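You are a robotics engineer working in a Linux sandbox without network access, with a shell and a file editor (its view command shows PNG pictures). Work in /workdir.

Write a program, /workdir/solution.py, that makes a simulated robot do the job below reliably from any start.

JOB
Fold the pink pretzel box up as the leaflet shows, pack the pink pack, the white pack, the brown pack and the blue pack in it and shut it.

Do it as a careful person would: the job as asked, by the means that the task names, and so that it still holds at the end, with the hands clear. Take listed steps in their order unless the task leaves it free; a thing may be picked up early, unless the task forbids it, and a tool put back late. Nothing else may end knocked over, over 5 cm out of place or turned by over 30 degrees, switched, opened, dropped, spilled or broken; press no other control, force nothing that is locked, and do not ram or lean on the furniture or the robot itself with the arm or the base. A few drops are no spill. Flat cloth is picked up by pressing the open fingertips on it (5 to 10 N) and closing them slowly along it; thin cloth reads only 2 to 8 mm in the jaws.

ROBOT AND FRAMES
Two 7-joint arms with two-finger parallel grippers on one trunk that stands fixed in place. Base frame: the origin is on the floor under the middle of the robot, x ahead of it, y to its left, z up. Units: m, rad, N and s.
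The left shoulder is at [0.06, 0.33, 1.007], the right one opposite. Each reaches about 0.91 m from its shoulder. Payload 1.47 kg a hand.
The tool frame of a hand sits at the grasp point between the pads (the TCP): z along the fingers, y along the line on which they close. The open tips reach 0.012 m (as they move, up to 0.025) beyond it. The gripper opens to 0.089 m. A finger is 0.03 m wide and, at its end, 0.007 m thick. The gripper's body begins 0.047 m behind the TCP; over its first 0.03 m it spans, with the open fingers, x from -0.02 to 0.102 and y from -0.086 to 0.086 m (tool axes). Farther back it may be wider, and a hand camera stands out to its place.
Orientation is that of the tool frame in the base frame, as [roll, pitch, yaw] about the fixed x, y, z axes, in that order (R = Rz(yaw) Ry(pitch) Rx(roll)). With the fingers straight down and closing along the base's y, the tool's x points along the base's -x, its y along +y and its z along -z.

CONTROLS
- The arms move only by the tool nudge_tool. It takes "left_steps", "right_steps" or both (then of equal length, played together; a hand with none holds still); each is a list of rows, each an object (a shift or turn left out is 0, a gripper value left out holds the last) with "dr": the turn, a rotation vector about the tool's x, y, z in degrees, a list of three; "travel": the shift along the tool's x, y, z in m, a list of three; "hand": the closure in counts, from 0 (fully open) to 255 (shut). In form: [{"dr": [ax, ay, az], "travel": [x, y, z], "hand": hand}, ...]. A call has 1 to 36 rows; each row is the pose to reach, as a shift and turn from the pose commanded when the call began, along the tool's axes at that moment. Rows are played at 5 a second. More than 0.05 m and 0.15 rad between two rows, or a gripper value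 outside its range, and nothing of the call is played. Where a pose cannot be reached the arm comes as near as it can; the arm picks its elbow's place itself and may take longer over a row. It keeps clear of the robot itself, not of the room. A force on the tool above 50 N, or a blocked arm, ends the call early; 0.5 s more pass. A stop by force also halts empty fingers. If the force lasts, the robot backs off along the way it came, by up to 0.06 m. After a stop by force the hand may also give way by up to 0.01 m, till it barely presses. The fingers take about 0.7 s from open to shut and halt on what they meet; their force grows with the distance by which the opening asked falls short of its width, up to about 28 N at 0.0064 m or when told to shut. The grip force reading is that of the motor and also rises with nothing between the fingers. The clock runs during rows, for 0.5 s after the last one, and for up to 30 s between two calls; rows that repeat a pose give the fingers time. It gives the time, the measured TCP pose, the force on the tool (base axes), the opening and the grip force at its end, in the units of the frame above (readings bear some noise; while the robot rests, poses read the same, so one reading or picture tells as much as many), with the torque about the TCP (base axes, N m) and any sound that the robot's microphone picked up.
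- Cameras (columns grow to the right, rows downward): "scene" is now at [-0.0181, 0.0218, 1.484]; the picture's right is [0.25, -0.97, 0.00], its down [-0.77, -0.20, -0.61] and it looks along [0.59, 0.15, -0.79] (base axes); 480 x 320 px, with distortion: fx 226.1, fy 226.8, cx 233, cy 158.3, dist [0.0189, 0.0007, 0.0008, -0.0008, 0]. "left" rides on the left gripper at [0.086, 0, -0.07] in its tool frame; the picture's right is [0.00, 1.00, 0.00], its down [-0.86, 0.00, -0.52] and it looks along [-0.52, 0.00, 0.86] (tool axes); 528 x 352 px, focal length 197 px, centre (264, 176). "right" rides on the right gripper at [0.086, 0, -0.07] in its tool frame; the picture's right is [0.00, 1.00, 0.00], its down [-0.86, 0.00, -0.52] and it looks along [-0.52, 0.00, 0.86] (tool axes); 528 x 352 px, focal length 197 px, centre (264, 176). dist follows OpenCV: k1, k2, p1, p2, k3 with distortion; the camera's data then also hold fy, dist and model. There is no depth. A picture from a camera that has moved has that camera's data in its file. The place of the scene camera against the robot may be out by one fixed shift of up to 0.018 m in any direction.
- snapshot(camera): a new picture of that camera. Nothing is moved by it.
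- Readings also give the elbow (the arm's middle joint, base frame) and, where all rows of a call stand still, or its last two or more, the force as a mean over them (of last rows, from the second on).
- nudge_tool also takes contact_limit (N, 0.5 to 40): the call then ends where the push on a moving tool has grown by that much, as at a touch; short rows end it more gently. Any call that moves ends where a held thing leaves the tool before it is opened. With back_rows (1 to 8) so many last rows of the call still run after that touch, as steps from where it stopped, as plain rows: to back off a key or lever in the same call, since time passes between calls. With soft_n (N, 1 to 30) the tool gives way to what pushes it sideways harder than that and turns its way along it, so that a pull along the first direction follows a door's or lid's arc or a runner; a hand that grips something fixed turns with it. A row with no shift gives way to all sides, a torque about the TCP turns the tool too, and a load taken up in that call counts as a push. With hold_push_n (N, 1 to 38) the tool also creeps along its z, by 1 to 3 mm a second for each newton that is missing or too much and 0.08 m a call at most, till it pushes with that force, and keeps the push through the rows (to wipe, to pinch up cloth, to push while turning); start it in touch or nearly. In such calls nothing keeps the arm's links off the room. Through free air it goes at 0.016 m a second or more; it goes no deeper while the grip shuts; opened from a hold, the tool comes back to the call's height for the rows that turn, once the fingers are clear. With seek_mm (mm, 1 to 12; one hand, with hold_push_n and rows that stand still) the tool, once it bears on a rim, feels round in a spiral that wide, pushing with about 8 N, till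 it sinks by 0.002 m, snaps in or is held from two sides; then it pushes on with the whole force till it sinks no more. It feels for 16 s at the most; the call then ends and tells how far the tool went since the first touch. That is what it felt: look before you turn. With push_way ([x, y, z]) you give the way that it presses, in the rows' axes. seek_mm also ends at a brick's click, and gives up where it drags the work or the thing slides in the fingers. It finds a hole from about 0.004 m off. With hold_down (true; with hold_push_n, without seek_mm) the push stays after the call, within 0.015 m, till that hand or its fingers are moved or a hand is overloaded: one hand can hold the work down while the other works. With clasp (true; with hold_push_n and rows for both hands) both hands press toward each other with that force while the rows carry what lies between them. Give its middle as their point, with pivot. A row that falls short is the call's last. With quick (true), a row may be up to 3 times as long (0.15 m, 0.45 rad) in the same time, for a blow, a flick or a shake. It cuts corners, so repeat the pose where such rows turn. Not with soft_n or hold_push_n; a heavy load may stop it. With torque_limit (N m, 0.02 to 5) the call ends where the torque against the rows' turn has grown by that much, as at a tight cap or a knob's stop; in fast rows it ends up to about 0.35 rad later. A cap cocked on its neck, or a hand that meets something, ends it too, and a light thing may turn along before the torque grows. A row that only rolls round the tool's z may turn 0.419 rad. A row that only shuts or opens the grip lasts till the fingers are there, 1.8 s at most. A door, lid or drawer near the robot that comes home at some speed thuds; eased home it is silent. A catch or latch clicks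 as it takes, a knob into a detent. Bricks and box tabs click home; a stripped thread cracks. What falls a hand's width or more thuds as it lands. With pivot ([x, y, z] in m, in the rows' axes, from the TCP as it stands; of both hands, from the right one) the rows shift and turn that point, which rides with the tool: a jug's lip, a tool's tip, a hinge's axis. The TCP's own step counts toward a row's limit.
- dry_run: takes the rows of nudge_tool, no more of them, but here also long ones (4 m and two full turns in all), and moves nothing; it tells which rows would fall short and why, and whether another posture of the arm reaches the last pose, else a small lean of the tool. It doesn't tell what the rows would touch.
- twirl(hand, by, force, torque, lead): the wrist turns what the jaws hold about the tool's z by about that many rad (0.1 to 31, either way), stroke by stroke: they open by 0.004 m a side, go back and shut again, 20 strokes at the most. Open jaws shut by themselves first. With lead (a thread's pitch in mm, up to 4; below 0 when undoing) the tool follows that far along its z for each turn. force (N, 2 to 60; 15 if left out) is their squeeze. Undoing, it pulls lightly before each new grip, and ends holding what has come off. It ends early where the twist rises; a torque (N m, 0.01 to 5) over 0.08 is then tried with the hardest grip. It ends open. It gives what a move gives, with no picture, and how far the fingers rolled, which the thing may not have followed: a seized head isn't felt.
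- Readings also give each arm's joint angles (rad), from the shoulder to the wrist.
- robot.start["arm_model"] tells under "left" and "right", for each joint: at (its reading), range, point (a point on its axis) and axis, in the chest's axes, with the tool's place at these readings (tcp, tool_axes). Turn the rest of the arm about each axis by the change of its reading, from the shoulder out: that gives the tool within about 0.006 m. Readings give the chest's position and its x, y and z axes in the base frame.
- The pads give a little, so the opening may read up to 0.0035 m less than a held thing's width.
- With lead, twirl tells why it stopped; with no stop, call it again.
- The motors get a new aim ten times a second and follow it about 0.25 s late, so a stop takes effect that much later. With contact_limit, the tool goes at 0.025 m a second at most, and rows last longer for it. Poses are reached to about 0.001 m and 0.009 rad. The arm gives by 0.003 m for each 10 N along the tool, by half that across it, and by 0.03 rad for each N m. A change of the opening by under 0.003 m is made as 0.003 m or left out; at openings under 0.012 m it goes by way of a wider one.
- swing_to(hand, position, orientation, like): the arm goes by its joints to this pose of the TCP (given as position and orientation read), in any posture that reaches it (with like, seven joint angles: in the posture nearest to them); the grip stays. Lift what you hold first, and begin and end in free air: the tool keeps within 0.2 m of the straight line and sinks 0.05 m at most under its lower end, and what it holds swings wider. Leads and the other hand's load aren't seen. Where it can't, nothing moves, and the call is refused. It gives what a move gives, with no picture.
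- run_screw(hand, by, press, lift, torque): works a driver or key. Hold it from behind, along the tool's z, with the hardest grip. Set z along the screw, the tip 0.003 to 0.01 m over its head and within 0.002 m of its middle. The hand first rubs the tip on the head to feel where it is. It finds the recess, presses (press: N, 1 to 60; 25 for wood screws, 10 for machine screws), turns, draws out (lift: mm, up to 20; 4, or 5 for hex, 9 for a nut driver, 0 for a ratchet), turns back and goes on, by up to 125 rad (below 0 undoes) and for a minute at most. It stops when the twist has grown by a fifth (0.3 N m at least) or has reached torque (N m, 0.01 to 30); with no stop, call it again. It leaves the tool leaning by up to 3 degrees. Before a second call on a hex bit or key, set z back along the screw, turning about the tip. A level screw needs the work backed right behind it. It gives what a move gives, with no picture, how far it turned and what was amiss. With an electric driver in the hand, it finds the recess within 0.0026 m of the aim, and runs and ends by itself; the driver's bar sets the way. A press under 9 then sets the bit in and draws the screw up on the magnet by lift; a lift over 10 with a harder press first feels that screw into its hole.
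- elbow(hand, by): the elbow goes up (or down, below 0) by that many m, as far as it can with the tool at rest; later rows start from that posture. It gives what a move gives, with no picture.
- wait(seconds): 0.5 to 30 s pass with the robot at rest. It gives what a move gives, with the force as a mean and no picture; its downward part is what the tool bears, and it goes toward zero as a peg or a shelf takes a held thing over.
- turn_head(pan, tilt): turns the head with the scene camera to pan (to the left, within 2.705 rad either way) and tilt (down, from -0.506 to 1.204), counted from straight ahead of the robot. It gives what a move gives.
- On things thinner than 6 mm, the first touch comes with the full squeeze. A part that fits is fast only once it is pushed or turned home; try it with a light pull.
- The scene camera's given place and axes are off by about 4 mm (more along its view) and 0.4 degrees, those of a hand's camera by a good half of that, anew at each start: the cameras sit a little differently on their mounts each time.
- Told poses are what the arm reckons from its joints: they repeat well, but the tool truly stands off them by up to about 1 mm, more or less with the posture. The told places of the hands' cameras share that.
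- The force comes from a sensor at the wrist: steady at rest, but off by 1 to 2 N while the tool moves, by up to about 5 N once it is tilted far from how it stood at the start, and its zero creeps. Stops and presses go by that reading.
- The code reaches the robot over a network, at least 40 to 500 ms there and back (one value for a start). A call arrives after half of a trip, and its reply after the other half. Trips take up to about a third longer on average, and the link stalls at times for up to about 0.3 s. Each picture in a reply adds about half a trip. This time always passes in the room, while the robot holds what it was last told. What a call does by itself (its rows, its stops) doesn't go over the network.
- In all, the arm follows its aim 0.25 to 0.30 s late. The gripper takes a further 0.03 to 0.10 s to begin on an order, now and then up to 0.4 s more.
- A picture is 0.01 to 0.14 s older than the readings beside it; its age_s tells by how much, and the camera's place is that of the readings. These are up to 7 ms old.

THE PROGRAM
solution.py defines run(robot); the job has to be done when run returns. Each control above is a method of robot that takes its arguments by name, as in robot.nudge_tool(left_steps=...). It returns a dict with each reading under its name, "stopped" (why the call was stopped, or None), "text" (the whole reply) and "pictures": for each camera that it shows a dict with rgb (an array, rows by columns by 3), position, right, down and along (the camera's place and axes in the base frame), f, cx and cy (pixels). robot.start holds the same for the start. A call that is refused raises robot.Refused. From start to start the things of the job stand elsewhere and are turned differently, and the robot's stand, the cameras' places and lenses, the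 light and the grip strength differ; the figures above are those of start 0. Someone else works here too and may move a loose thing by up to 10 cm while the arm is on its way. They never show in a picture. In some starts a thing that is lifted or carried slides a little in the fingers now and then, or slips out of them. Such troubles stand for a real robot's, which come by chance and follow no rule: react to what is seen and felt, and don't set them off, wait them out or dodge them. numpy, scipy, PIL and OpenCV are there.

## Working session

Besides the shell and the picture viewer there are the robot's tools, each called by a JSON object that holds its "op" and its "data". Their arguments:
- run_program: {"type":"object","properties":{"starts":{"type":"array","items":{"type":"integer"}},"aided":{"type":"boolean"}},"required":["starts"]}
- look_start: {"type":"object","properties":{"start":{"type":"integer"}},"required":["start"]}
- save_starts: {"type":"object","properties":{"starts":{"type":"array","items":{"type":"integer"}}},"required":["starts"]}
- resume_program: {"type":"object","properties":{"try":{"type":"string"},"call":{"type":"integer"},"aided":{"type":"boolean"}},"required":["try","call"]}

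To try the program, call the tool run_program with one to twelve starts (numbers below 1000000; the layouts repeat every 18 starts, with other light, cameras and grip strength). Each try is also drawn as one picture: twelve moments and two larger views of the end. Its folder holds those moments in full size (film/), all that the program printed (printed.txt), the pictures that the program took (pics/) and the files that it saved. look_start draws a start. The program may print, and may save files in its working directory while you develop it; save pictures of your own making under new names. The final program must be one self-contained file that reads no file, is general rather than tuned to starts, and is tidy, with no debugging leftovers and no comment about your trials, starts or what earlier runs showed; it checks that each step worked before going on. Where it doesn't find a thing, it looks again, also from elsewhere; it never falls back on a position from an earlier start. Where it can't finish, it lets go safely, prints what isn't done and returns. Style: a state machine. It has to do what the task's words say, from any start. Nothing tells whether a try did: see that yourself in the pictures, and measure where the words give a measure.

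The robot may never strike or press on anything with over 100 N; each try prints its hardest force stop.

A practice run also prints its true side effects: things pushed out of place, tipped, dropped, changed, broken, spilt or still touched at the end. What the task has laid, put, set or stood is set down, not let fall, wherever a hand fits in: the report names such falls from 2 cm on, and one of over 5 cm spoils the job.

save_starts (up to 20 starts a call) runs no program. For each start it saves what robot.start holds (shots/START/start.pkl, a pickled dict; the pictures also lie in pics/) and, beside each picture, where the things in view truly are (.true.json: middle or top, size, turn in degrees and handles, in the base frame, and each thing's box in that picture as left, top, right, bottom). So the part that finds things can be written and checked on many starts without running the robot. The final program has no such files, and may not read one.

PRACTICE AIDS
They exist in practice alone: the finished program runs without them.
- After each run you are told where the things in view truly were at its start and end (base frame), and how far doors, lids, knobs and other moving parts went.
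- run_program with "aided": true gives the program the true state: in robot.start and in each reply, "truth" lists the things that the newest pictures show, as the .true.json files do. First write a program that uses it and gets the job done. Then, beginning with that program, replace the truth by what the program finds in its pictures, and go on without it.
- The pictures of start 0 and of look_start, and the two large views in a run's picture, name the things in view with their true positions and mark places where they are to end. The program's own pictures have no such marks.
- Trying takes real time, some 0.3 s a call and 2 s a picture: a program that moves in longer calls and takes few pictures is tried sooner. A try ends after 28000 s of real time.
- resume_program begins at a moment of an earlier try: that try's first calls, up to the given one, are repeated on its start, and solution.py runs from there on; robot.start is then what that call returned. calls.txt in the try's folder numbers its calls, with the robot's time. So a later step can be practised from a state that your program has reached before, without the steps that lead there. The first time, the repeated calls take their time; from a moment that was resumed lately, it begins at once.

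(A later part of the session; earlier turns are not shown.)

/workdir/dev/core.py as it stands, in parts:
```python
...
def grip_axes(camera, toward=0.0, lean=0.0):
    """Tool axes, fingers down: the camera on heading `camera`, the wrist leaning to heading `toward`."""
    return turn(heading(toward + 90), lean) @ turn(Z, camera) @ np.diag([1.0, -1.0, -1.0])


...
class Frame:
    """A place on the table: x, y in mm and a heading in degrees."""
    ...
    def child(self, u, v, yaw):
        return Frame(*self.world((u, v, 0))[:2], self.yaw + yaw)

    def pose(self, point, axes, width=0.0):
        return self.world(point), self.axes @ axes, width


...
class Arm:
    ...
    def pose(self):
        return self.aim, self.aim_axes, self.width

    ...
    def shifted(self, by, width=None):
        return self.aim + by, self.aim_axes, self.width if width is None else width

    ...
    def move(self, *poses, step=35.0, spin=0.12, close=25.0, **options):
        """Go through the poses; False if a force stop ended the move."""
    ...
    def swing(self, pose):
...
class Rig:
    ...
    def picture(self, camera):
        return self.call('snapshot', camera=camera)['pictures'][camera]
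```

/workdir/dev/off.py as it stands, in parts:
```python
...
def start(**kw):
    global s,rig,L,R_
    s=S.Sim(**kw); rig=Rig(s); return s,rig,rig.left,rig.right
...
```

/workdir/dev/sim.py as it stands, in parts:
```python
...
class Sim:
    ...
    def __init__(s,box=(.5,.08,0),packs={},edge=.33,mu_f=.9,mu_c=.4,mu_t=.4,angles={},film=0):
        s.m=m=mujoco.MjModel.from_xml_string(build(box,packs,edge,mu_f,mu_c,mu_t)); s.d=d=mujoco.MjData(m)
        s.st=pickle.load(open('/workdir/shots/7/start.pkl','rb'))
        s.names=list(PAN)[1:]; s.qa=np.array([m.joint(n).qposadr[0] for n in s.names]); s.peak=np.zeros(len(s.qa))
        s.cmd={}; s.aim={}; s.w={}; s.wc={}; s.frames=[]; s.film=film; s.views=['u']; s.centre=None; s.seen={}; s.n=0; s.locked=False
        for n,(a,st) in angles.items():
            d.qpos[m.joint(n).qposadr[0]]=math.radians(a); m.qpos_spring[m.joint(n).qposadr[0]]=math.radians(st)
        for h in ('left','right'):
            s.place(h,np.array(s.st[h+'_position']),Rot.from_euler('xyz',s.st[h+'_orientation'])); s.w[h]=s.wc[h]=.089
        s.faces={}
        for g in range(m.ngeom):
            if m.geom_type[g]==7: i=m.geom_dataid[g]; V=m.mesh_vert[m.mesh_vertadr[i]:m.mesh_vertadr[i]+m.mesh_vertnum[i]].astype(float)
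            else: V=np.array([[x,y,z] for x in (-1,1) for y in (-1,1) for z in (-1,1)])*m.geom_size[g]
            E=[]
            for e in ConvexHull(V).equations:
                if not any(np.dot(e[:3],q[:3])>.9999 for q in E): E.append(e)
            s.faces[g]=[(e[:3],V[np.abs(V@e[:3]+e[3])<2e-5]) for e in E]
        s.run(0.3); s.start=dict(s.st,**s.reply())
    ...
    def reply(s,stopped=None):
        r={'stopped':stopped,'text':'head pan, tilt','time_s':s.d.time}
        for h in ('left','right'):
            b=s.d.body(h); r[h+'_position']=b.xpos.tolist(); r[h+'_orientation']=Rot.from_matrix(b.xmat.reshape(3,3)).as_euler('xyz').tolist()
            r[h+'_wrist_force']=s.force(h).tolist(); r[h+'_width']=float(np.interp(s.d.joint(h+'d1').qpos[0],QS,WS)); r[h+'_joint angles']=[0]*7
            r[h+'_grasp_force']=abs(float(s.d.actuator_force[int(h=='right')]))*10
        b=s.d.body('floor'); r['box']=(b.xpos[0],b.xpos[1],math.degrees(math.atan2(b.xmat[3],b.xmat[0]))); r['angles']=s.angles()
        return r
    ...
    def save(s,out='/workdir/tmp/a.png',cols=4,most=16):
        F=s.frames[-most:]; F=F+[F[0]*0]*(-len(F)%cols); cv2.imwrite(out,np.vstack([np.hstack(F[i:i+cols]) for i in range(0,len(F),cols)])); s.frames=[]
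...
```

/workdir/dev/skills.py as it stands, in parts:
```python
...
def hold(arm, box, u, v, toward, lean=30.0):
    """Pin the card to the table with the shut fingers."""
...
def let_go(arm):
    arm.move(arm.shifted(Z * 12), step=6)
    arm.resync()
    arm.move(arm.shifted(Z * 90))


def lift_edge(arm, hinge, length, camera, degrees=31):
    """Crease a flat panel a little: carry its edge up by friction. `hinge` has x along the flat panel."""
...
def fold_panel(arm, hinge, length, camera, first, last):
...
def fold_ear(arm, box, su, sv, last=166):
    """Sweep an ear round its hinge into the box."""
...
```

```bash
cd /workdir && cat dev/skills.py && cat dev/off.py && cat tmp/e3.py
```

```text
PAD = 15.2


def hold(arm, box, u, v, toward, lean=30.0):
    """Pin the card to the table with the shut fingers."""
    R = grip_axes(0, toward, lean)
    over = lambda z: box.pose((u, v, z + 3), R)
    arm.swing(over(110))
    arm.move(over(22))
    arm.move(over(6), step=6)
    arm.press(18, -Z, hold_down=True)


def let_go(arm):
    arm.move(arm.shifted(Z * 12), step=6)
    arm.resync()
    arm.move(arm.shifted(Z * 90))


def lift_edge(arm, hinge, length, camera, degrees=31):
    """Crease a flat panel a little: carry its edge up by friction. `hinge` has x along the flat panel."""
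    R = grip_axes(camera, 180, 32)
    corner = turn(Y, -32) @ X * 5.5
    at = lambda r, z: hinge.pose(np.array([r, 0, z]) + corner, R)
    arm.swing(at(length + 8, 90))
    arm.move(at(length + 6, 22))
    arm.move(at(length + 5, 3), step=6)
    arm.press(2, -Z)
    arm.press(4, hinge.axes @ -X, rows=10)
    radius, _, z0 = hinge.local(arm.tip) - corner
    angles = np.radians(np.linspace(3, degrees, 9))
    arm.move(*[at(54.5 * (math.cos(a) - 1) * length / 54 + radius, z0 + length * math.sin(a)) for a in angles])
    carried = arm.force @ hinge.axes[:, 0]
    arm.move(arm.shifted(hinge.axes @ np.array([22, 0, -4])), step=8)
    arm.resync()
    return radius, carried


def against_panel(length, degrees):
    """Where the upright finger's corner stands (out from the hinge, up) when it holds a panel at that angle."""
    cos, sin = math.cos(math.radians(degrees)), math.sin(math.radians(degrees))
    if degrees <= 90:
        return np.array([length * cos + 0.8 * sin, length * sin - np.interp(degrees, (0, 50, 60, 90), (7.5, 6, 6, 14))])
    return np.array([(length - 14) * cos + 0.8 * sin, (length - 14) * sin + 0.8 - 0.8 * cos])


def touch_edge(arm, hinge, length, camera, first):
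    """Set the flat side of the finger against the raised edge of a panel; gives how far off it was met."""
    R = grip_axes(camera)
    at = lambda r, z: hinge.pose((r + PAD, 0, z), R)
    r, z = against_panel(length, first)
    low = z if first <= 0 else max(z, 1.5)
    arm.swing(at(r + 10, 70))
    arm.move(at(r + 10, low + 18))
    arm.move(at(r + 10, low), at(r + 4, low), step=6)
    arm.press(2.5, hinge.axes @ -X)
    return at, np.array([np.clip(hinge.local(arm.tip)[0] - PAD - r, -4, 4), low - z])


def fold_panel(arm, hinge, length, camera, first, last):
    at, off = touch_edge(arm, hinge, length, camera, first)
    arm.move(*[at(*against_panel(length, a) + off * np.interp(a, (55, 90), (1, 0)))
               for a in np.linspace(first, last, 26)[1:]])
    force = arm.force
    arm.move(*[at(*against_panel(length, a)) for a in np.arange(last, 85, -15)], at(12, length + 20))
    arm.resync()
    return off, force


def fold_ear(arm, box, su, sv, last=166):
    """Sweep an ear round its hinge into the box."""
    R = grip_axes(0)
    def at(degrees, lift=0.0):
        cos, sin = math.cos(math.radians(degrees)), math.sin(math.radians(degrees))
        u = 89 - 42 * sin + np.interp(degrees, (40, 85), (PAD, -PAD))
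        z = np.interp(degrees, (20, 90, 150), (12, 30, 22))
        return box.pose((su * u, sv * (84.8 + 42 * cos + 13), z + lift), R)
    arm.move(at(-22, 68))
    arm.move(at(-22), step=20)
    arm.move(*[at(a) for a in np.linspace(-10, last, 20)], step=12)
    yield
    arm.move(at(135), at(120, 55), step=15)


def chain_end(lengths, angles):
    """Where the end of a row of panels lies, out from the first hinge and up."""
    total = np.radians(np.cumsum(angles))
    return np.array([np.dot(lengths, np.cos(total)), np.dot(lengths, np.sin(total))])


def roll_front(arm, box, camera=90):
    hinge = box.child(0, -87.1, -90)
    def at(r, z, lean=0.0, width=OPEN):
        """The inner corner of the outer finger at r, z."""
        return hinge.pose(np.array([r, 0, z]) - turn(Y, lean) @ X * width / 2, grip_axes(camera, 0, lean), width)
    arm.swing(at(122, 110, 3))
    arm.move(at(122, 80, 3), at(120, 20, 3))
    arm.move(at(118, 1.2, 3), at(114, 1.2, 3), step=6)
    arm.press(2.5, hinge.axes @ -X)
    off = np.clip(hinge.local(arm.tip)[0] + OPEN / 2 - 109.5, -3, 3)
    arm.move(*[at(r + off, z, 3) for r, z in ((108, 6), (104, 19), (91, 45), (71, 71), (53, 83))], step=8)
    yield
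    arm.move(at(85, 85, 3), at(122, 60, 3), at(118, 22, 3), step=20)
    arm.move(at(116, 11, 3), at(104, 12, 3), at(90, 38, 3), at(70, 58, 3), at(48, 73, 3), at(20, 77, 3, 70), at(-6, 71, 3, 55), step=8)
    yield
    arm.move(at(30, 85, 3), at(70, 95, 20), at(105, 70, 30), at(100, 22, 30), step=20)
    yield
    arm.move(at(90, 8, 30), at(52, 8, 30), step=8)
    yield
    arc = [(a, np.interp(a, (12, 60, 90), (46, 42, 38))) for a in np.linspace(15, 90, 12)]
    arm.move(*[at(r * math.cos(math.radians(a)) + 0.8, r * math.sin(math.radians(a)), 30 + (a - 15) * 0.13) for a, r in arc], step=8)
    yield
    arm.move(at(0.8, 36, 38, 45), close=8)
    yield
    arm.move(at(0.8, 28, 20, 28), at(0.8, 18, 0, 14), step=5, close=4)
    yield
    arm.move(at(0.8, 18, 0, 6.5), close=4)
    yield
    arm.move(at(8, 18, 0, 22), at(8, 90, 0, 22))
    yield
import sys,pickle,copy; sys.path.insert(0,'/workdir/dev')
import sim as S, mujoco
for f in ('core','skills'): exec(compile(open(f'/workdir/dev/{f}.py').read(),f,'exec'))
np.set_printoptions(suppress=True,precision=1)
def short(n): return ''.join(w[0] for w in n.split())
def start(**kw):
    global s,rig,L,R_
    s=S.Sim(**kw); rig=Rig(s); return s,rig,rig.left,rig.right
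def boxf(): b=s.reply()['box']; return Frame(b[0]*1000,b[1]*1000,b[2])
def rep(tag=''):
    b=s.reply()['box']; print(f'{tag} t{s.d.time:.0f} box {b[0]*1000:.1f} {b[1]*1000:.1f} {b[2]:.1f}',' '.join(f'{short(k)}={v:.0f}' for k,v in s.angles().items() if abs(v)>1),'|',' '.join(f"{'/'.join(short(x) if x[0] not in 'LR' else x for x in k.split('/'))}:{v}" for k,v in s.seen.items()), 'LOCK'*s.locked); s.seen={}
exec(open('/workdir/dev/off.py').read())
s,rig,L,R=start(box=(.45,.08,0),edge=.355,angles={'left side':(78,78),'right side':(78,78),'left back ear':(90,90),'right back ear':(90,90),'left front ear':(86,86),'right front ear':(86,86),'inner wall':(4,4)})
B=boxf()
hold(L,B,0,45,90,30); rep('hold')
s.span=.2; s.centre=np.array([0,-.11,.07])
for _ in roll_front(R,B): rep('roll'); s.shoot(); s.film=1.5
s.save(most=25,cols=5)
```

```bash
cd /workdir && cat dev/base.py dev/t1.py dev/maps.py dev/mont.py dev/ortho.py dev/geo.py; cat shots/7/pics/*scene*.true.json | head -80; ls runs/014 runs/014/* | head -40
```

```text
import math
import numpy as np
import cv2
from scipy.spatial.transform import Rotation as Rot
from PIL import Image

X, Y, Z = np.eye(3)
DOWN = np.diag([-1.0, 1.0, -1.0])
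HANDS = ('left', 'right')

def rot(axis, deg):
    a = np.asarray(axis, float)
    return Rot.from_rotvec(a / np.linalg.norm(a) * math.radians(deg)).as_matrix()

def counts(width):
    return int(round(np.clip(255 * (1 - width / 0.089), 0, 255)))

def hand_axes(cam, lean_u=0.0, lean_v=0.0):
    """camera towards heading cam (deg from +u); wrist leaning towards +u / +v"""
    return rot(X, -lean_v) @ rot(Y, lean_u) @ rot(Z, cam - 180) @ DOWN

class Arm:
    def __init__(s, start, h):
        m = start['arm_model'][h]
        chest = np.array(start['chest position'])
        s.q0 = np.array(m['at']); s.pt = np.array(m['point']) + chest
        s.ax = np.array(m['axis']); s.ax /= np.linalg.norm(s.ax, axis=1)[:, None]
        s.tcp = np.array(m['tcp']) + chest; s.R0 = np.array(m['tool_axes']).T; s.rng = np.array(m['range'])
        s.sign = -1 if h == 'left' else 1
    def fk(s, q):
        Rs = Rot.from_rotvec(s.ax * (q - s.q0)[:, None]).as_matrix()
        R = np.eye(3); t = np.zeros(3); P = np.empty((7, 3)); A = np.empty((7, 3))
        for i in range(7):
            P[i] = R @ s.pt[i] + t; A[i] = R @ s.ax[i]
            t = t + R @ (s.pt[i] - Rs[i] @ s.pt[i]); R = R @ Rs[i]
        return R @ s.tcp + t, R @ s.R0, P, A
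    def ik(s, p, R, q3=0.0):
        az = math.atan2(p[1] - s.pt[0][1], p[0] - s.pt[0][0])
        q = np.array([s.sign * az, 0.3, q3, 1.8, 0.0, 1.0, 0.0])
        Rq = s.fk(q)[1]
        d = Rq.T @ R
        q[6] = s.sign * math.atan2(d[1, 0] - d[0, 1], d[0, 0] + d[1, 1])
        free = [0, 1, 3, 4, 5, 6]
        for _ in range(60):
            t, Rq, P, A = s.fk(q)
            e = np.r_[p - t, 0.3 * Rot.from_matrix(R @ Rq.T).as_rotvec()]
            if np.linalg.norm(e) < 2e-4:
                break
            J = np.vstack([np.cross(A, t - P).T, 0.3 * A.T])[:, free]
            dq = np.linalg.solve(J.T @ J + 4e-4 * np.eye(6), J.T @ e)
            q[free] += dq / max(1, np.abs(dq).max() / 0.4)
        q[6] = (q[6] + math.pi) % (2 * math.pi) - math.pi
        return q, np.linalg.norm(e)

class Bot:
    def __init__(s, robot):
        s.r = robot
        s.last = robot.start
        s.cmd = {h: s.pose(h) for h in HANDS}
        s.arm = {h: Arm(robot.start, h) for h in HANDS} if 'arm_model' in robot.start else None
    def pose(s, h):
        return np.array(s.last[h + '_position']), Rot.from_euler('xyz', s.last[h + '_orientation']).as_matrix()
    def force(s, h):
        return np.array(s.last[h + '_wrist_force'])
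    def interp(s, h, wps, step, turn):
        p, R = s.cmd[h]
        out = []
        for w in wps:
            p1 = np.array(w[0], float) if w[0] is not None else p
            R1 = w[1] if w[1] is not None else R
            g = w[2] if len(w) > 2 else None
            rv = Rot.from_matrix(R.T @ R1).as_rotvec()
            n = max(1, int(math.ceil(max(np.linalg.norm(p1 - p) / step, np.linalg.norm(rv) / turn))))
            for i in range(1, n + 1):
                out.append((p + (p1 - p) * i / n, R @ Rot.from_rotvec(rv * i / n).as_matrix(), g))
            p, R = p1, R1
        return out
    def rows(s, h, poses):
        p0, R0 = s.cmd[h]
        rows = []
        for p, R, g in poses:
            row = {'travel': (R0.T @ (p - p0)).tolist(), 'dr': np.degrees(Rot.from_matrix(R0.T @ R).as_rotvec()).tolist()}
            if g is not None:
                row['hand'] = counts(g)
            rows.append(row)
        return rows
    def go(s, left=None, right=None, step=0.04, turn=0.13, way=None, **kw):
        P = {h: s.interp(h, w, step, turn) for h, w in (('left', left), ('right', right)) if w}
        n = max(len(v) for v in P.values())
        for h in P:
            P[h] += [P[h][-1]] * (n - len(P[h]))
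        for i in range(0, n, 36):
            args = {h + '_steps': s.rows(h, P[h][i:i + 36]) for h in P}
            if way is not None:
                kw['push_way'] = (s.cmd[next(iter(P))][1].T @ way).tolist()
            s.last = s.r.nudge_tool(**args, **kw)
            extra = [l for l in s.last['text'].split('head pan, tilt')[-1].split('\n')[1:] if 'stops so far' not in l]
            if extra: print('   >>', ' | '.join(extra)[:260])
            for h in P:
                p, R = P[h][i:i + 36][-1][:2]
                pm, Rm = s.pose(h)
                off = np.linalg.norm(pm - p); tw = np.linalg.norm(Rot.from_matrix(R.T @ Rm).as_rotvec())
                if s.last['stopped'] or 'hold_push_n' in kw:
                    p = pm
                    if tw > 0.04: R = Rm
                elif off > 0.004 + np.linalg.norm(s.force(h)) * 0.0004 or tw > 0.05:
                    print('   RESYNC', h, (pm - p).round(4), round(tw, 3), s.last[h + '_joint angles'])
                    p, R = pm, Rm
                s.cmd[h] = (p, R)
            if s.last['stopped']:
                break
        return s.last
    def swing(s, h, p, R, q3=0.0):
        q, err = s.arm[h].ik(np.asarray(p), R, q3)
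        s.last = s.r.swing_to(hand=h, position=list(map(float, p)), orientation=Rot.from_matrix(R).as_euler('xyz').tolist(), like=q.tolist())
        s.cmd[h] = (np.asarray(p, float), R)
        print('   swing', h, q.round(2), round(err, 4), s.last[h + '_joint angles'], (s.pose(h)[0] - p).round(4))
    def snap(s, cam, name=None):
        r = s.r.snapshot(camera=cam)
        s.last = r
        pic = r['pictures'][cam]
        if name:
            Image.fromarray(np.asarray(pic['rgb'], np.uint8)).save(name + '.png')
        return pic

def truth(r, show=True):
    T = {t['name'].replace('pink pretzel box ', ''): t for t in r.get('truth', [])}
    if show:
        b = T.get('pink pretzel box')
        print('  T', b and (b['centre'], b['yaw'], b['tilt']), {n: t['now'] for n, t in T.items() if 'now' in t and abs(t['now']) > 0.5})
    return T

class Frame:
    def __init__(s, c, yaw):
        s.c = np.array([c[0], c[1], 0.74]); s.R = rot(Z, yaw)
    def p(s, u, v, z):
        return s.c + s.R @ np.array([u, v, z])
    def inv(s, p):
        return s.R.T @ (np.asarray(p) - s.c)
np.set_printoptions(suppress=True)
np.set_printoptions(suppress=True)
def run(robot):
    b = Bot(robot)
    F = Frame((0.465,0.055), 5.46)
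    b.snap('scene')
    b.swing('left', [0.55,0.25,0.98], hand_axes(0))
    Rh = F.R @ hand_axes(90,0,-35)
    p = F.p(0,-0.035,0.006)-Rh[:,2]*0.0245+Rh[:,0]*0.015
    r=b.go(left=[(None,None,0)], right=[(p+Z*0.1, Rh, 0),(p+Z*0.02, Rh, 0)])
    r=b.go(right=[(p, Rh, 0)],step=0.006)
    r=b.go(right=[(None,None)]*8, hold_push_n=15, hold_down=True, way=-Z)
    F = Frame((0.4655,0.056), 5.46)
    cam=0
    def off(R): return -R[:,2]*0.0245+(R[:,0]*0.015 if cam==0 else F.R@rot(Y,t0)@X*0.0055)
    def L(u,z):
        R = F.R @ rot(Y,t0)@ hand_axes(cam)
        return (F.p(u,0.055,z)+off(R), R, 0)
    def meas():
        p,R=b.pose('left')
        return F.inv(p-off(R))
    def rep(tag):
        r=b.last
        T=truth(r,False); f=F.R.T@(np.array(r['left_wrist_force'])); m=meas()*1000
        a=T['right side']['now']
        print(f"{tag}[{m[0]:.1f} {m[2]:.1f}|{f[0]:.1f} {f[2]:.1f}|{54*math.sin(math.radians(a))-m[2]:.1f}]",end=' ')
        return f
    def sync(): b.cmd['left']=b.pose('left')
    t0=0
    b.go(left=[L(0.15,0.12)])
    for cam,t0,push in ((0,-8,3),(0,-8,6),(0,-16,3),(0,-16,6),(0,3,4),(90,-32,6),(90,-32,3),(90,-22,4)):
        if cam==90 and push==6: b.go(left=[L(0.15,0.05)])
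        print('\n',cam,t0,push)
        r=b.go(left=[L(0.145,0.025)]); b.go(left=[L(0.141,0.002)],step=0.006)
        r=b.go(left=[(None,None)]*8, hold_push_n=2, way=-Z); rep('d')
        b.go(left=[(None,None)]*8, hold_push_n=push, way=-F.R@X); rep('e')
        m=meas(); c=b.cmd['left'][0]; z0=max(m[2],0)
        for z in (0.002,0.005,0.009,0.013):
            du=math.sqrt(0.054**2-z*z)-math.sqrt(0.054**2-z0*z0)
            b.cmd['left']=(np.zeros(3),b.cmd['left'][1])
            d=F.R@np.array([du,0,z-z0]); z0=z
            b.last=robot.nudge_tool(left_steps=b.rows('left',[(d,b.cmd['left'][1],None)]))
            if rep('')[0]<1: break
        sync()
        b.go(left=[L(0.15,0.013),L(0.16,0.025)]); sync()
import pickle,numpy as np,cv2
def proj(pic,P):
    P=P-pic['position']; d=P@pic['along']; x=P@pic['right']/d; y=P@pic['down']/d
    if 'dist' in pic:
        k1,k2,p1,p2,k3=pic['dist']; r2=x*x+y*y; g=1+k1*r2+k2*r2*r2+k3*r2**3
        x,y=x*g+2*p1*x*y+p2*(r2+2*x*x),y*g+p1*(r2+2*y*y)+2*p2*x*y
    return x*pic['f']+pic['cx']-.5,y*pic.get('fy',pic['f'])+pic['cy']-.5
if __name__=='__main__':
  tiles=[]
  for s in range(18):
    d=pickle.load(open(f'shots/{s}/start.pkl','rb')); pic=d['pictures']['scene']
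    res=0.003
    xs=np.arange(1.1,0.2,-res); ys=np.arange(0.85,-0.6,-res)
    Yg,Xg=np.meshgrid(ys,xs)
    a,b=proj(pic,np.stack([Xg,Yg,0*Xg+0.74],-1))
    im=cv2.remap(pic['rgb'][...,::-1].copy(),a.astype('f4'),b.astype('f4'),cv2.INTER_CUBIC)
    for x in np.arange(0.3,1.1,0.1):
        for y in np.arange(-0.5,0.85,0.1): cv2.circle(im,(int((0.85-y)/res),int((1.1-x)/res)),1 if abs(y)>.01 and abs(x-.5)>.01 else 2,(0,255,255),-1)
    cv2.putText(im,str(s),(5,20),0,.7,(0,255,0),2)
    tiles.append(im)
  tiles+= [0*tiles[0]]*2
  cv2.imwrite('tmp/a.png',np.vstack([np.hstack(tiles[i:i+4]) for i in range(0,20,4)]))
import sys
from PIL import Image
def mont(files, out, cols=2, scale=1.0):
    ims=[Image.open(f).convert('RGB') for f in files]
    ims=[im.resize((int(im.width*scale),int(im.height*scale)),Image.LANCZOS) for im in ims]
    w=max(i.width for i in ims); h=max(i.height for i in ims)
    W=Image.new('RGB',(w*cols,h*((len(ims)+cols-1)//cols)))
    for i,im in enumerate(ims): W.paste(im,(w*(i%cols),h*(i//cols)))
    W.save(out)
if __name__=='__main__':
    mont(sys.argv[4:],sys.argv[1],int(sys.argv[2]),float(sys.argv[3]))
import json,numpy as np,cv2,sys
def ortho(png,c,yaw,z=0.742,res=0.0005,ur=(-.17,.17),vr=(-.23,.38)):
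    im=cv2.imread(png); cam=json.load(open(png[:-4]+'.json'))
    u=np.arange(*ur,res); v=np.arange(*vr,res)
    V,U=np.meshgrid(v,u)
    P=np.stack([c[0]+U*np.cos(yaw)-V*np.sin(yaw),c[1]+U*np.sin(yaw)+V*np.cos(yaw),0*U+z],-1)-cam['position']
    d=P@cam['along']
    return cv2.remap(im,(P@cam['right']/d*cam['f']+cam['cx']-.5).astype('f4'),(P@cam['down']/d*cam['f']+cam['cy']-.5).astype('f4'),cv2.INTER_CUBIC)
if __name__=='__main__':
    o=[]
    for k in ('016','018'):
        a=ortho(f'runs/002_start0/pics/{k}_left.png',(0.529,0.304),np.radians(-10.55))
        for v in range(-200,381,50): cv2.line(a,(int((v+230)*2),0),(int((v+230)*2),8),(255,255,255)); cv2.putText(a,str(v),(int((v+230)*2)-10,22),0,.4,(255,255,255))
        for u in range(-150,151,50): cv2.line(a,(0,int((u+170)*2)),(8,int((u+170)*2)),(255,255,255)); cv2.putText(a,str(u),(10,int((u+170)*2)+4),0,.4,(255,255,255))
        o.append(a)
    cv2.imwrite('tmp/a.png',np.vstack(o))
import json,pickle,numpy as np,collections
acc=collections.defaultdict(list)
for s in range(18):
    T={}
    for c in ['scene','left','right']:
        for t in json.load(open(f'shots/{s}/pics/000_{c}.true.json'))['things']: T[t['name']]=t
    b=T['pink pretzel box']; c=np.array(b['centre'][:2])
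    # refine yaw from panels on the centre line
    num=[]
    for n,sg in (('back wall',1),('front wall',-1),('lid',1),('inner wall',-1),('wall top',-1),('lid flap',1)):
        t=T.get('pink pretzel box '+n)
        if t: num.append(sg*(np.array(t['centre'][:2])-c)*np.linalg.norm(np.array(t['centre'][:2])-c))
    d=np.sum(num,0); yaw=np.arctan2(d[1],d[0])-np.pi/2
    R=np.array([[np.cos(yaw),-np.sin(yaw)],[np.sin(yaw),np.cos(yaw)]])
    print(s,c,np.degrees(yaw).round(2),[ (n,t['centre'],t.get('size'),t.get('yaw')) for n,t in T.items() if 'pretzel' not in n and 'pack' not in n])
    for n,t in T.items():
        if 'pivot' in t:
            acc[n].append(np.r_[R.T@(np.array(t['pivot'][:2])-c),R.T@(np.array(t['centre'][:2])-c),R.T@(np.array(t['handles'][0][:2])-c) if 'handles' in t else [0,0]])
for n in sorted(acc): print(n[17:].ljust(16),len(acc[n]),(np.mean(acc[n],0)*1000).round(1))
{"time_s": 0.0, "things": [{"name": "pink pretzel box", "centre": [0.465, 0.055, 0.741], "size": [0.167, 0.174, 0.002], "yaw": 6.0, "tilt": 0, "foot_top_z": [0.74, 0.742], "box": [178, 151, 223, 191]}, {"name": "pink pack", "centre": [0.476, -0.217, 0.75], "size": [0.052, 0.074, 0.021], "yaw": -96.0, "tilt": 0, "foot_top_z": [0.74, 0.761], "box": [253, 151, 267, 166]}, {"name": "pink pretzel box inside", "top": [0.465, 0.056, 0.742], "size": [0.141, 0.141], "yaw": 6.0}, {"name": "white pack", "centre": [0.384, -0.176, 0.75], "size": [0.052, 0.074, 0.021], "yaw": 12.0, "tilt": 0, "foot_top_z": [0.74, 0.761], "box": [245, 169, 266, 186]}, {"name": "brown pack", "centre": [0.593, -0.194, 0.75], "size": [0.052, 0.074, 0.021], "yaw": 177.0, "tilt": 0, "foot_top_z": [0.74, 0.761], "box": [241, 134, 258, 146]}, {"name": "blue pack", "centre": [0.692, -0.148, 0.75], "size": [0.052, 0.074, 0.021],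 "yaw": -115.0, "tilt": 0, "foot_top_z": [0.74, 0.761], "box": [230, 119, 244, 133]}, {"name": "pink pretzel box left side", "centre": [0.355, 0.044, 0.741], "moves": "turns", "axis": [-0.1, 1.0, 0.0], "pivot": [0.382, 0.047, 0.741], "now": -0.0, "shut_open": [90.0, 0.0], "box": [182, 182, 227, 203]}, {"name": "pink pretzel box left front ear", "centre": [0.366, -0.069, 0.741], "handles": [[0.379, -0.091, 0.741]], "moves": "turns", "axis": [-1.0, -0.1, 0.0], "pivot": [0.363, -0.04, 0.741], "now": 0.0, "shut_open": [90.0, 0.0], "box": [223, 179, 239, 192]}, {"name": "pink pretzel box left back ear", "centre": [0.344, 0.157, 0.741], "handles": [[0.353, 0.18, 0.741]], "moves": "turns", "axis": [1.0, 0.1, 0.0], "pivot": [0.346, 0.128, 0.741], "now": 0.0, "shut_open": [90.0, 0.0], "box": [167, 192, 184, 206]}, {"name": "pink pretzel box front wall", "centre": [0.476, -0.059, 0.741], "moves": "turns", "axis": [-1.0, -0.1, 0.0], "pivot": [0.473, -0.032, 0.741], "now": -0.0, "shut_open": [90.0, 0.0], "box": [216, 149, 236, 182]}, {"name": "pink pretzel box back wall", "centre": [0.454, 0.168, 0.741], "moves": "turns", "axis": [1.0, 0.1, 0.0], "pivot": [0.456, 0.141, 0.741], "now": -0.0, "shut_open": [90.0, 0.0], "box": [166, 159, 182, 194]}, {"name": "pink pretzel box wall top", "centre": [0.479, -0.088, 0.741], "moves": "turns", "axis": [-1.0, -0.1, 0.0], "pivot": [0.478, -0.086, 0.741], "now": -0.0, "shut_open": [90.0, 0.0], "box": [227, 149, 237, 179]}, {"name": "pink pretzel box inner wall", "centre": [0.481, -0.117, 0.741], "handles": [[0.483, -0.136, 0.741]], "moves": "turns", "axis": [-1.0, -0.1, 0.0], "pivot": [0.479, -0.09, 0.741], "now": -0.0, "shut_open": [90.0, 0.0], "box": [228, 148, 248, 178]}, {"name": "pink pretzel box right side", "centre": [0.575, 0.065, 0.741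], "moves": "turns", "axis": [0.1, -1.0, 0.0], "pivot": [0.548, 0.063, 0.741], "now": 0.0, "shut_open": [90.0, 0.0], "box": [177, 143, 215, 158]}, {"name": "pink pretzel box right front ear", "centre": [0.586, -0.048, 0.741], "handles": [[0.584, -0.071, 0.741]], "moves": "turns", "axis": [-1.0, -0.1, 0.0], "pivot": [0.583, -0.019, 0.741], "now": -0.0, "shut_open": [90.0, 0.0], "box": [213, 141, 227, 151]}, {"name": "pink pretzel box right back ear", "centre": [0.564, 0.178, 0.741], "handles": [[0.557, 0.2, 0.741]], "moves": "turns", "axis": [1.0, 0.1, 0.0], "pivot": [0.567, 0.15, 0.741], "now": 0.0, "shut_open": [90.0, 0.0], "box": [165, 150, 179, 161]}]}ls: cannot access 'runs/014': No such file or directory
ls: cannot access 'runs/014/*': No such file or directory
```

View /workdir/start0/pics/000_scene.png

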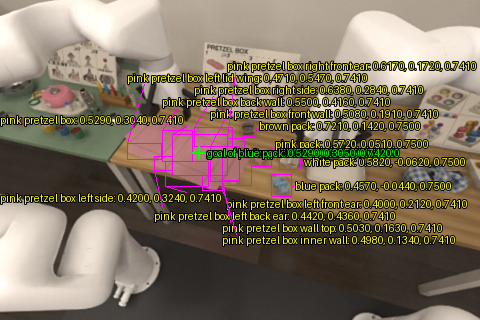

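```bash
cd /workdir && cat tmp/e1.py tmp/e2.py; ls runs; ls runs/014_start7 runs/014_start7/pics | head -30; cat shots/7/pics/000_left.true.json | head -c 1500
```

```text
exec(open('/workdir/dev/off.py').read())
s,rig,L,R=start(box=(.45,.08,0),edge=.355)
B=boxf()
hold(R,B,0,-45,270,35); rep('hold')
H=B.child(83.5,50,0)
print(lift_edge(L,H,54,90)); rep('lift')
s.views=['v']; 
print(fold_panel(L,H,54,0,9,148)); rep('fold')
H=B.child(-83.5,50,180)
print(fold_panel(L,H,54,180,0,148)); rep('fold')
s.views=['z']; s.film=1.0
for su in (-1,1):
    for _ in fold_ear(L,B,su,1): rep('in')
    rep('ear')
s.save(most=18,cols=6)
exec(open('/workdir/dev/off.py').read())
s,rig,L,R=start(box=(.45,.08,0),edge=.355,angles={'left side':(78,78),'right side':(78,78)})
B=boxf()
hold(R,B,0,-45,270,35); rep('hold')
L.swing(B.pose((-100,130,80),grip_axes(0)))
s.views=['v','i']; s.film=.8; s.span=.22; s.centre=np.array([-.06,.08,.04])
for su in (-1,):
    for _ in fold_ear(L,B,su,1): rep('in')
    s.film=0
    rep('ear')
s.save(most=12,cols=4)
002_start0
003_start0
004_start10
005_start0
006_start0
007_start0
008_start0
009_start0
010_start7
011_start7
012_start7
013_start7
014_start7
runs/014_start7:
calls.txt
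film
film.png
pics
printed.txt
solution.py

runs/014_start7/pics:
000_left.json
000_left.png
000_right.json
000_right.png
000_scene.json
000_scene.png
001_scene.json
001_scene.png
{"time_s": 0.0, "things": [{"name": "pink pretzel box", "centre": [0.465, 0.055, 0.741], "size": [0.167, 0.174, 0.002], "yaw": 6.0, "tilt": 0, "foot_top_z": [0.74, 0.742], "box": [225, 97, 313, 178]}, {"name": "pink pack", "centre": [0.476, -0.217, 0.75], "size": [0.052, 0.074, 0.021], "yaw": -96.0, "tilt": 0, "foot_top_z": [0.74, 0.761], "box": [129, 130, 164, 167]}, {"name": "pink pretzel box inside", "top": [0.465, 0.056, 0.742], "size": [0.141, 0.141], "yaw": 6.0}, {"name": "white pack", "centre": [0.384, -0.176, 0.75], "size": [0.052, 0.074, 0.021], "yaw": 12.0, "tilt": 0, "foot_top_z": [0.74, 0.761], "box": [127, 86, 179, 123]}, {"name": "brown pack", "centre": [0.593, -0.194, 0.75], "size": [0.052, 0.074, 0.021], "yaw": 177.0, "tilt": 0, "foot_top_z": [0.74, 0.761], "box": [153, 181, 189, 204]}, {"name": "blue pack", "centre": [0.692, -0.148, 0.75], "size": [0.052, 0.074, 0.021], "yaw": -115.0, "tilt": 0, "foot_top_z": [0.74, 0.761], "box": [186, 208, 211, 236]}, {"name": "pink pretzel box left side", "centre": [0.355, 0.044, 0.741], "moves": "turns", "axis": [-0.1, 1.0, 0.0], "pivot": [0.382, 0.047, 0.741], "now": -0.0, "shut_open": [90.0, 0.0], "box": [220, 66, 313, 107]}, {"name": "pink pretzel box left front ear", "centre": [0.366, -0.069, 0.741], "handles": [[0.379, -0.091, 0.741]], "moves": "turns", "axis": [-1.0, -0.1, 0.0], "pivot": [0.363, -0.04, 0.741], "now": 0.0, "shut_open": [90.0, 0.0], "box": [191, 78, 226, 109]}, {"name": "pink pretzel box left back ear
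```

```bash
cd /workdir && cat > dev/aid.py <<'EOF'
from PIL import Image
np.set_printoptions(suppress=True, precision=1)
def short(n): return ''.join(w[0] for w in n.split())
def truth():
    return {t['name'].replace('pink pretzel box ', ''): t for t in rig.reply.get('truth', [])}
def boxf():
    T = truth(); c = np.array(T['pink pretzel box']['centre'][:2]); num = []
    for n, sg in (('back wall', 1), ('front wall', -1)):
        if n in T: num.append(sg * (np.array(T[n]['pivot'][:2]) - c))
    for n, sg in (('right side', 1), ('left side', -1)):
        if n in T: d = sg * (np.array(T[n]['pivot'][:2]) - c); num.append(np.array([-d[1], d[0]]))
    d = np.sum(num, 0)
    return Frame(c[0] * 1000, c[1] * 1000, math.degrees(math.atan2(d[1], d[0])) - 90)
def rep(tag='', arm=None):
    T = truth(); b = boxf(); t = T['pink pretzel box']
    extra = [l for l in rig.reply['text'].split('head pan, tilt')[-1].split('\n')[1:] if 'stops so far' not in l and l.strip()]
    print(f"{tag} #{rig.calls} t{rig.reply['time_s']:.0f} [{b.x:.0f} {b.y:.0f} {b.yaw:.1f}{' tilt %s' % t['tilt'] if t['tilt'] else ''}]",
          ' '.join(f"{short(n)}={t['now']:.0f}" for n, t in T.items() if 'now' in t and abs(t['now']) > 1 and abs(t['now'] - SEEN.get(n, 0)) > 1.5),
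          ('F%s w%.1f' % (arm.force @ b.axes, arm.opening) if arm else ''), ' '.join(extra)[:150])
    SEEN.update({n: t['now'] for n, t in T.items() if 'now' in t and abs(t['now'] - SEEN.get(n, 0)) > 1.5})
SEEN = {}
def snap(cam, name):
    p = rig.picture(cam); Image.fromarray(np.asarray(p['rgb'], np.uint8)).save(name + '.png'); return p
def begin(robot):
    global rig, L, R
    import pickle
    if 'arm_model' not in robot.start:
        robot.start['arm_model'] = ARM_MODEL
    rig = Rig(robot); L, R = rig.left, rig.right; rig.calls = 0
    call = rig.call
    def counted(*a, **k):
        rig.calls += 1; return call(*a, **k)
    rig.call = counted
    rig.picture('scene')
    return rig, L, R
EOF
python3 - <<'EOF'
import pickle,numpy as np,json
d=pickle.load(open('/workdir/shots/7/start.pkl','rb'))
m=json.loads(json.dumps(d['arm_model'],default=lambda a:np.asarray(a).tolist()))
open('/workdir/dev/aid.py','a').write('ARM_MODEL = '+repr(m)+'\n')
EOF
cat > dev/mk.sh <<'EOF'
#!/bin/bash
cd /workdir; cat dev/core.py dev/skills.py dev/aid.py "$@" > solution.py; python3 -c "import ast;ast.parse(open('solution.py').read())"
EOF
chmod +x dev/mk.sh
cat > dev/t2.py <<'EOF'
def run(robot):
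    rig,L,R=begin(robot)
    B=boxf(); rep('start')
    L.move(L.shifted(0*Z,0)); R.move(R.shifted(0*Z,0))
    L.swing((np.array([500,350,980.]),grip_axes(0),0))
    hold(R,B,0,-45,270,35); rep('hold',R); B=boxf()
    H=B.child(83.5,50,0)
    print(lift_edge(L,H,54,90)); rep('lift')
    print(fold_panel(L,H,54,0,9,148)); rep('fold')
    B=boxf()
    H=B.child(-83.5,50,180)
    print(fold_panel(L,H,54,180,0,148)); rep('fold')
    B=boxf()
    for su in (-1,1):
        for _ in fold_ear(L,B,su,1): rep('in',L)
        rep('ear')
    L.move(L.shifted(Z*60))
    snap('left','a')
    let_go(R); R.swing(B.pose((0,-200,150),grip_axes(0)))
    B=boxf(); hold(L,B,0,45,90,30); rep('hold',L); B=boxf()
    for su in (-1,1):
        for _ in fold_ear(R,B,su,-1): rep('in',R)
        rep('ear')
    R.move(R.shifted(Z*60))
    snap('right','b'); snap('scene','c')
EOF
dev/mk.sh dev/t2.py
```

```text
(no output)
```

{"op": "run_program", "data": {"starts": [7], "aided": true}}

```text
start 7: the program crashed; ended at 0 s after 1 calls; force stops 0; side effects: none; picture: runs/015_start7/film.png
truly, at the start (base frame, m): pink pretzel box middle [0.465, 0.055, 0.741], turned 6.0 degrees; pink pack middle [0.476, -0.217, 0.75], turned -96.0 degrees; pink pretzel box inside top [0.465, 0.056, 0.742], turned 6.0 degrees; white pack middle [0.384, -0.176, 0.75], turned 12.0 degrees; brown pack middle [0.593, -0.194, 0.75], turned 177.0 degrees; blue pack middle [0.692, -0.148, 0.75], turned -115.0 degrees; pink pretzel box left side middle [0.355, 0.044, 0.741], turned to -0.0 degrees (shut 90.0, open 0.0); pink pretzel box left front ear middle [0.366, -0.069, 0.741], turned to 0.0 degrees (shut 90.0, open 0.0); pink pretzel box left back ear middle [0.344, 0.157, 0.741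], turned to 0.0 degrees (shut 90.0, open 0.0); pink pretzel box front wall middle [0.476, -0.059, 0.741], turned to -0.0 degrees (shut 90.0, open 0.0); pink pretzel box back wall middle [0.454, 0.168, 0.741], turned to -0.0 degrees (shut 90.0, open 0.0); pink pretzel box wall top middle [0.479, -0.088, 0.741], turned to -0.0 degrees (shut 90.0, open 0.0); pink pretzel box inner wall middle [0.481, -0.117, 0.741], turned to -0.0 degrees (shut 90.0, open 0.0); pink pretzel box right side middle [0.575, 0.065, 0.741], turned to 0.0 degrees (shut 90.0, open 0.0); pink pretzel box right front ear middle [0.586, -0.048, 0.741], turned to -0.0 degrees (shut 90.0, open 0.0); pink pretzel box right back ear middle [0.564, 0.178, 0.741], turned to 0.0 degrees (shut 90.0, open 0.0)
truly, at the end (base frame, m): pink pretzel box middle [0.465, 0.055, 0.741], turned 6.0 degrees; pink pack middle [0.476, -0.217, 0.75], turned -96.0 degrees; pink pretzel box inside top [0.465, 0.056, 0.742], turned 6.0 degrees; white pack middle [0.384, -0.176, 0.75], turned 12.0 degrees; brown pack middle [0.593, -0.194, 0.75], turned 177.0 degrees; blue pack middle [0.692, -0.148, 0.75], turned -115.0 degrees; pink pretzel box left side middle [0.355, 0.044, 0.741], turned to -0.0 degrees (shut 90.0, open 0.0); pink pretzel box left front ear middle [0.366, -0.069, 0.741], turned to 0.0 degrees (shut 90.0, open 0.0); pink pretzel box left back ear middle [0.344, 0.157, 0.741], turned to 0.0 degrees (shut 90.0, open 0.0); pink pretzel box front wall middle [0.476, -0.059, 0.741], turned to -0.0 degrees (shut 90.0, open 0.0); pink pretzel box back wall middle [0.454, 0.168, 0.741], turned to -0.0 degrees (shut 90.0, open 0.0); pink pretzel box wall top middle [0.479, -0.088, 0.741], turned to -0.0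 degrees (shut 90.0, open 0.0); pink pretzel box inner wall middle [0.481, -0.117, 0.741], turned to -0.0 degrees (shut 90.0, open 0.0); pink pretzel box right side middle [0.575, 0.065, 0.741], turned to 0.0 degrees (shut 90.0, open 0.0); pink pretzel box right front ear middle [0.586, -0.048, 0.741], turned to -0.0 degrees (shut 90.0, open 0.0); pink pretzel box right back ear middle [0.564, 0.178, 0.741], turned to 0.0 degrees (shut 90.0, open 0.0)
truly, parts that move: pink pretzel box left side turns from 90 (shut) to 0 (open) degrees: -0 at the start, -0 to -0 on the way, -0 at the end; pink pretzel box left front ear turns from 90 (shut) to 0 (open) degrees: 0 at the start, 0 to 0 on the way, 0 at the end; pink pretzel box left back ear turns from 90 (shut) to 0 (open) degrees: 0 at the start, 0 to 0 on the way, 0 at the end; pink pretzel box front wall turns from 90 (shut) to 0 (open) degrees: -0 at the start, -0 to -0 on the way, -0 at the end; pink pretzel box back wall turns from 90 (shut) to 0 (open) degrees: -0 at the start, -0 to -0 on the way, -0 at the end; pink pretzel box wall top turns from 90 (shut) to 0 (open) degrees: -0 at the start, -0 to -0 on the way, -0 at the end; pink pretzel box inner wall turns from 90 (shut) to 0 (open) degrees: -0 at the start, -0 to -0 on the way, -0 at the end; pink pretzel box right side turns from 90 (shut) to 0 (open) degrees: 0 at the start, 0 to 0 on the way, 0 at the end
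Traceback (most recent call last):
  File "solution.py", line 346, in run
    B=boxf(); rep('start')
              ~~~^^^^^^^^^
  File "solution.py", line 324, in rep
    print(f"{tag} #{rig.calls} t{rig.reply['time_s']:.0f} [{b.x:.0f} {b.y:.0f} {b.yaw:.1f}{' tilt %s' % t['tilt'] if t['tilt'] else ''}]",
                                 ~~~~~~~~~^^^^^^^^^^
KeyError: 'time_s'
```

```bash
cd /workdir && python3 - <<'EOF'
import pickle
d=pickle.load(open('/workdir/shots/7/start.pkl','rb')); print(d.keys())
EOF
sed -i "s/ t{rig.reply\['time_s'\]:.0f}/ t{rig.reply['text'].split('time_s:')[-1].split()[0]}/" dev/aid.py; dev/mk.sh dev/t2.py
```

```text
dict_keys(['stopped', 'text', 'time_s', 'left_position', 'left_orientation', 'left_wrist_force', 'left_wrist_torque', 'left_width', 'left_grasp_force', 'left_joint angles', 'left_elbow', 'right_position', 'right_orientation', 'right_wrist_force', 'right_wrist_torque', 'right_width', 'right_grasp_force', 'right_joint angles', 'right_elbow', 'chest position', 'chest axes', 'head pan, tilt', 'pictures', 'arm_model'])
```

{"op": "run_program", "data": {"starts": [7], "aided": true}}

```text
start 7: the program ran to its end; ended at 113 s after 55 calls; force stops 0; side effects: wb box is still touched; picture: runs/016_start7/film.png
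truly, at the start (base frame, m): pink pretzel box middle [0.465, 0.055, 0.741], turned 6.0 degrees; pink pack middle [0.476, -0.217, 0.75], turned -96.0 degrees; pink pretzel box inside top [0.465, 0.056, 0.742], turned 6.0 degrees; white pack middle [0.384, -0.176, 0.75], turned 12.0 degrees; brown pack middle [0.593, -0.194, 0.75], turned 177.0 degrees; blue pack middle [0.692, -0.148, 0.75], turned -115.0 degrees; pink pretzel box left side middle [0.355, 0.044, 0.741], turned to -0.0 degrees (shut 90.0, open 0.0); pink pretzel box left front ear middle [0.366, -0.069, 0.741], turned to 0.0 degrees (shut 90.0, open 0.0); pink pretzel box left back ear middle [0.344, 0.157, 0.741], turned to 0.0 degrees (shut 90.0, open 0.0); pink pretzel box front wall middle [0.476, -0.059, 0.741], turned to -0.0 degrees (shut 90.0, open 0.0); pink pretzel box back wall middle [0.454, 0.168, 0.741], turned to -0.0 degrees (shut 90.0, open 0.0); pink pretzel box wall top middle [0.479, -0.088, 0.741], turned to -0.0 degrees (shut 90.0, open 0.0); pink pretzel box inner wall middle [0.481, -0.117, 0.741], turned to -0.0 degrees (shut 90.0, open 0.0); pink pretzel box right side middle [0.575, 0.065, 0.741], turned to 0.0 degrees (shut 90.0, open 0.0); pink pretzel box right front ear middle [0.586, -0.048, 0.741], turned to -0.0 degrees (shut 90.0, open 0.0); pink pretzel box right back ear middle [0.564, 0.178, 0.741], turned to 0.0 degrees (shut 90.0, open 0.0)
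truly, at the end (base frame, m): pink pretzel box middle [0.47, 0.054, 0.741], turned 5.0 degrees; pink pack middle [0.476, -0.217, 0.75], turned -96.0 degrees; pink pretzel box inside top [0.47, 0.055, 0.742], turned 5.0 degrees; white pack middle [0.384, -0.176, 0.75], turned 12.0 degrees; brown pack middle [0.593, -0.194, 0.75], turned 177.0 degrees; blue pack middle [0.692, -0.148, 0.75], turned -115.0 degrees; pink pretzel box back wall middle [0.46, 0.168, 0.741], turned to 0.0 degrees (shut 90.0, open 0.0); pink pretzel box left back ear middle [0.35, 0.158, 0.741], turned to 0.0 degrees (shut 90.0, open 0.0); pink pretzel box left side middle [0.359, 0.045, 0.741], turned to 0.0 degrees (shut 90.0, open 0.0); pink pretzel box right back ear middle [0.57, 0.176, 0.741], turned to 0.0 degrees (shut 90.0, open 0.0); pink pretzel box right side middle [0.58, 0.063, 0.741], turned to 0.0 degrees (shut 90.0, open 0.0); pink pretzel box lid middle [0.451, 0.278, 0.741], turned to -0.0 degrees (shut 90.0, open 0.0); pink pretzel box front wall middle [0.479, -0.06, 0.741], turned to 0.0 degrees (shut 90.0, open 0.0); pink pretzel box wall top middle [0.481, -0.089, 0.741], turned to -0.0 degrees (shut 90.0, open 0.0); pink pretzel box right front ear middle [0.589, -0.05, 0.741], turned to 0.0 degrees (shut 90.0, open 0.0); pink pretzel box inner wall middle [0.484, -0.118, 0.741], turned to -0.0 degrees (shut 90.0, open 0.0)
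truly, parts that move: pink pretzel box left side turns from 90 (shut) to 0 (open) degrees: -0 at the start, -0 to 0.1 on the way, 0 at the end; pink pretzel box left front ear turns from 90 (shut) to 0 (open) degrees: 0 at the start, 0 to 0 on the way, 0 at the end; pink pretzel box left back ear turns from 90 (shut) to 0 (open) degrees: 0 at the start, 0 to 0 on the way, 0 at the end; pink pretzel box front wall turns from 90 (shut) to 0 (open) degrees: -0 at the start, -0 to -0 on the way, 0 at the end; pink pretzel box back wall turns from 90 (shut) to 0 (open) degrees: -0 at the start, -0 to -0 on the way, 0 at the end; pink pretzel box wall top turns from 90 (shut) to 0 (open) degrees: -0 at the start, -0 to -0 on the way, -0 at the end; pink pretzel box inner wall turns from 90 (shut) to 0 (open) degrees: -0 at the start, -0 to -0 on the way, -0 at the end; pink pretzel box right side turns from 90 (shut) to 0 (open) degrees: 0 at the start, 0 to 0 on the way, 0 at the end
start #1 ttaken [465 55 5.6]   
hold #8 t15.6 [466 56 5.7]  F[-6.  -3.  17.6] w0.0 
(np.float64(48.099685806306134), np.float64(-0.15908388885340094))
lift #15 t30.5 [467 56 5.5]   
(array([-3.2,  0.3]), array([0.1, 0.3, 0.8]))
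fold #21 t45.8 [467 56 5.5]   
(array([-0.8,  0. ]), array([-0.3, -0.1,  0.8]))
fold #27 t61.2 [469 57 5.2]   
in #30 t68.5 [469 57 5.2]  F[-0.4  0.1  0.7] w0.0 
ear #31 t70.3 [469 57 5.2]   
in #34 t78.1 [469 57 5.2]  F[0.2 0.7 1.1] w0.0 
ear #35 t79.9 [469 57 5.2]   
   SHORT right [ -0.8  -0.5 -10.4] oint angles: [0.475, 0.459, 0.068, 2.154, 1.171, 0.565, -0.592]
right_elbow: [0.2151, -0.2459, 1.2471]
right joints allow a turn about the tool's z of: [3.665, -4.014]
chest position: [0.0001, 0.0, 1.007]
chest axes: [[1.0, 0.0, 0.0], [0.0, 1.0, 0.0], [0.0, 0.0, 1.0]]
head pan, tilt: [-0.162, 0.937]
hold #44 t91.3 [468 55 4.9]  F[-5.8  3.5 18.1] w0.0 
in #47 t99.9 [469 54 4.7]  F[0.2 0.2 0.1] w0.0 
ear #48 t102.4 [469 54 4.9]   
in #51 t110.2 [470 54 4.9]  F[0.2 0.1 0.2] w0.0 
ear #52 t112.0 [470 54 4.9]
```

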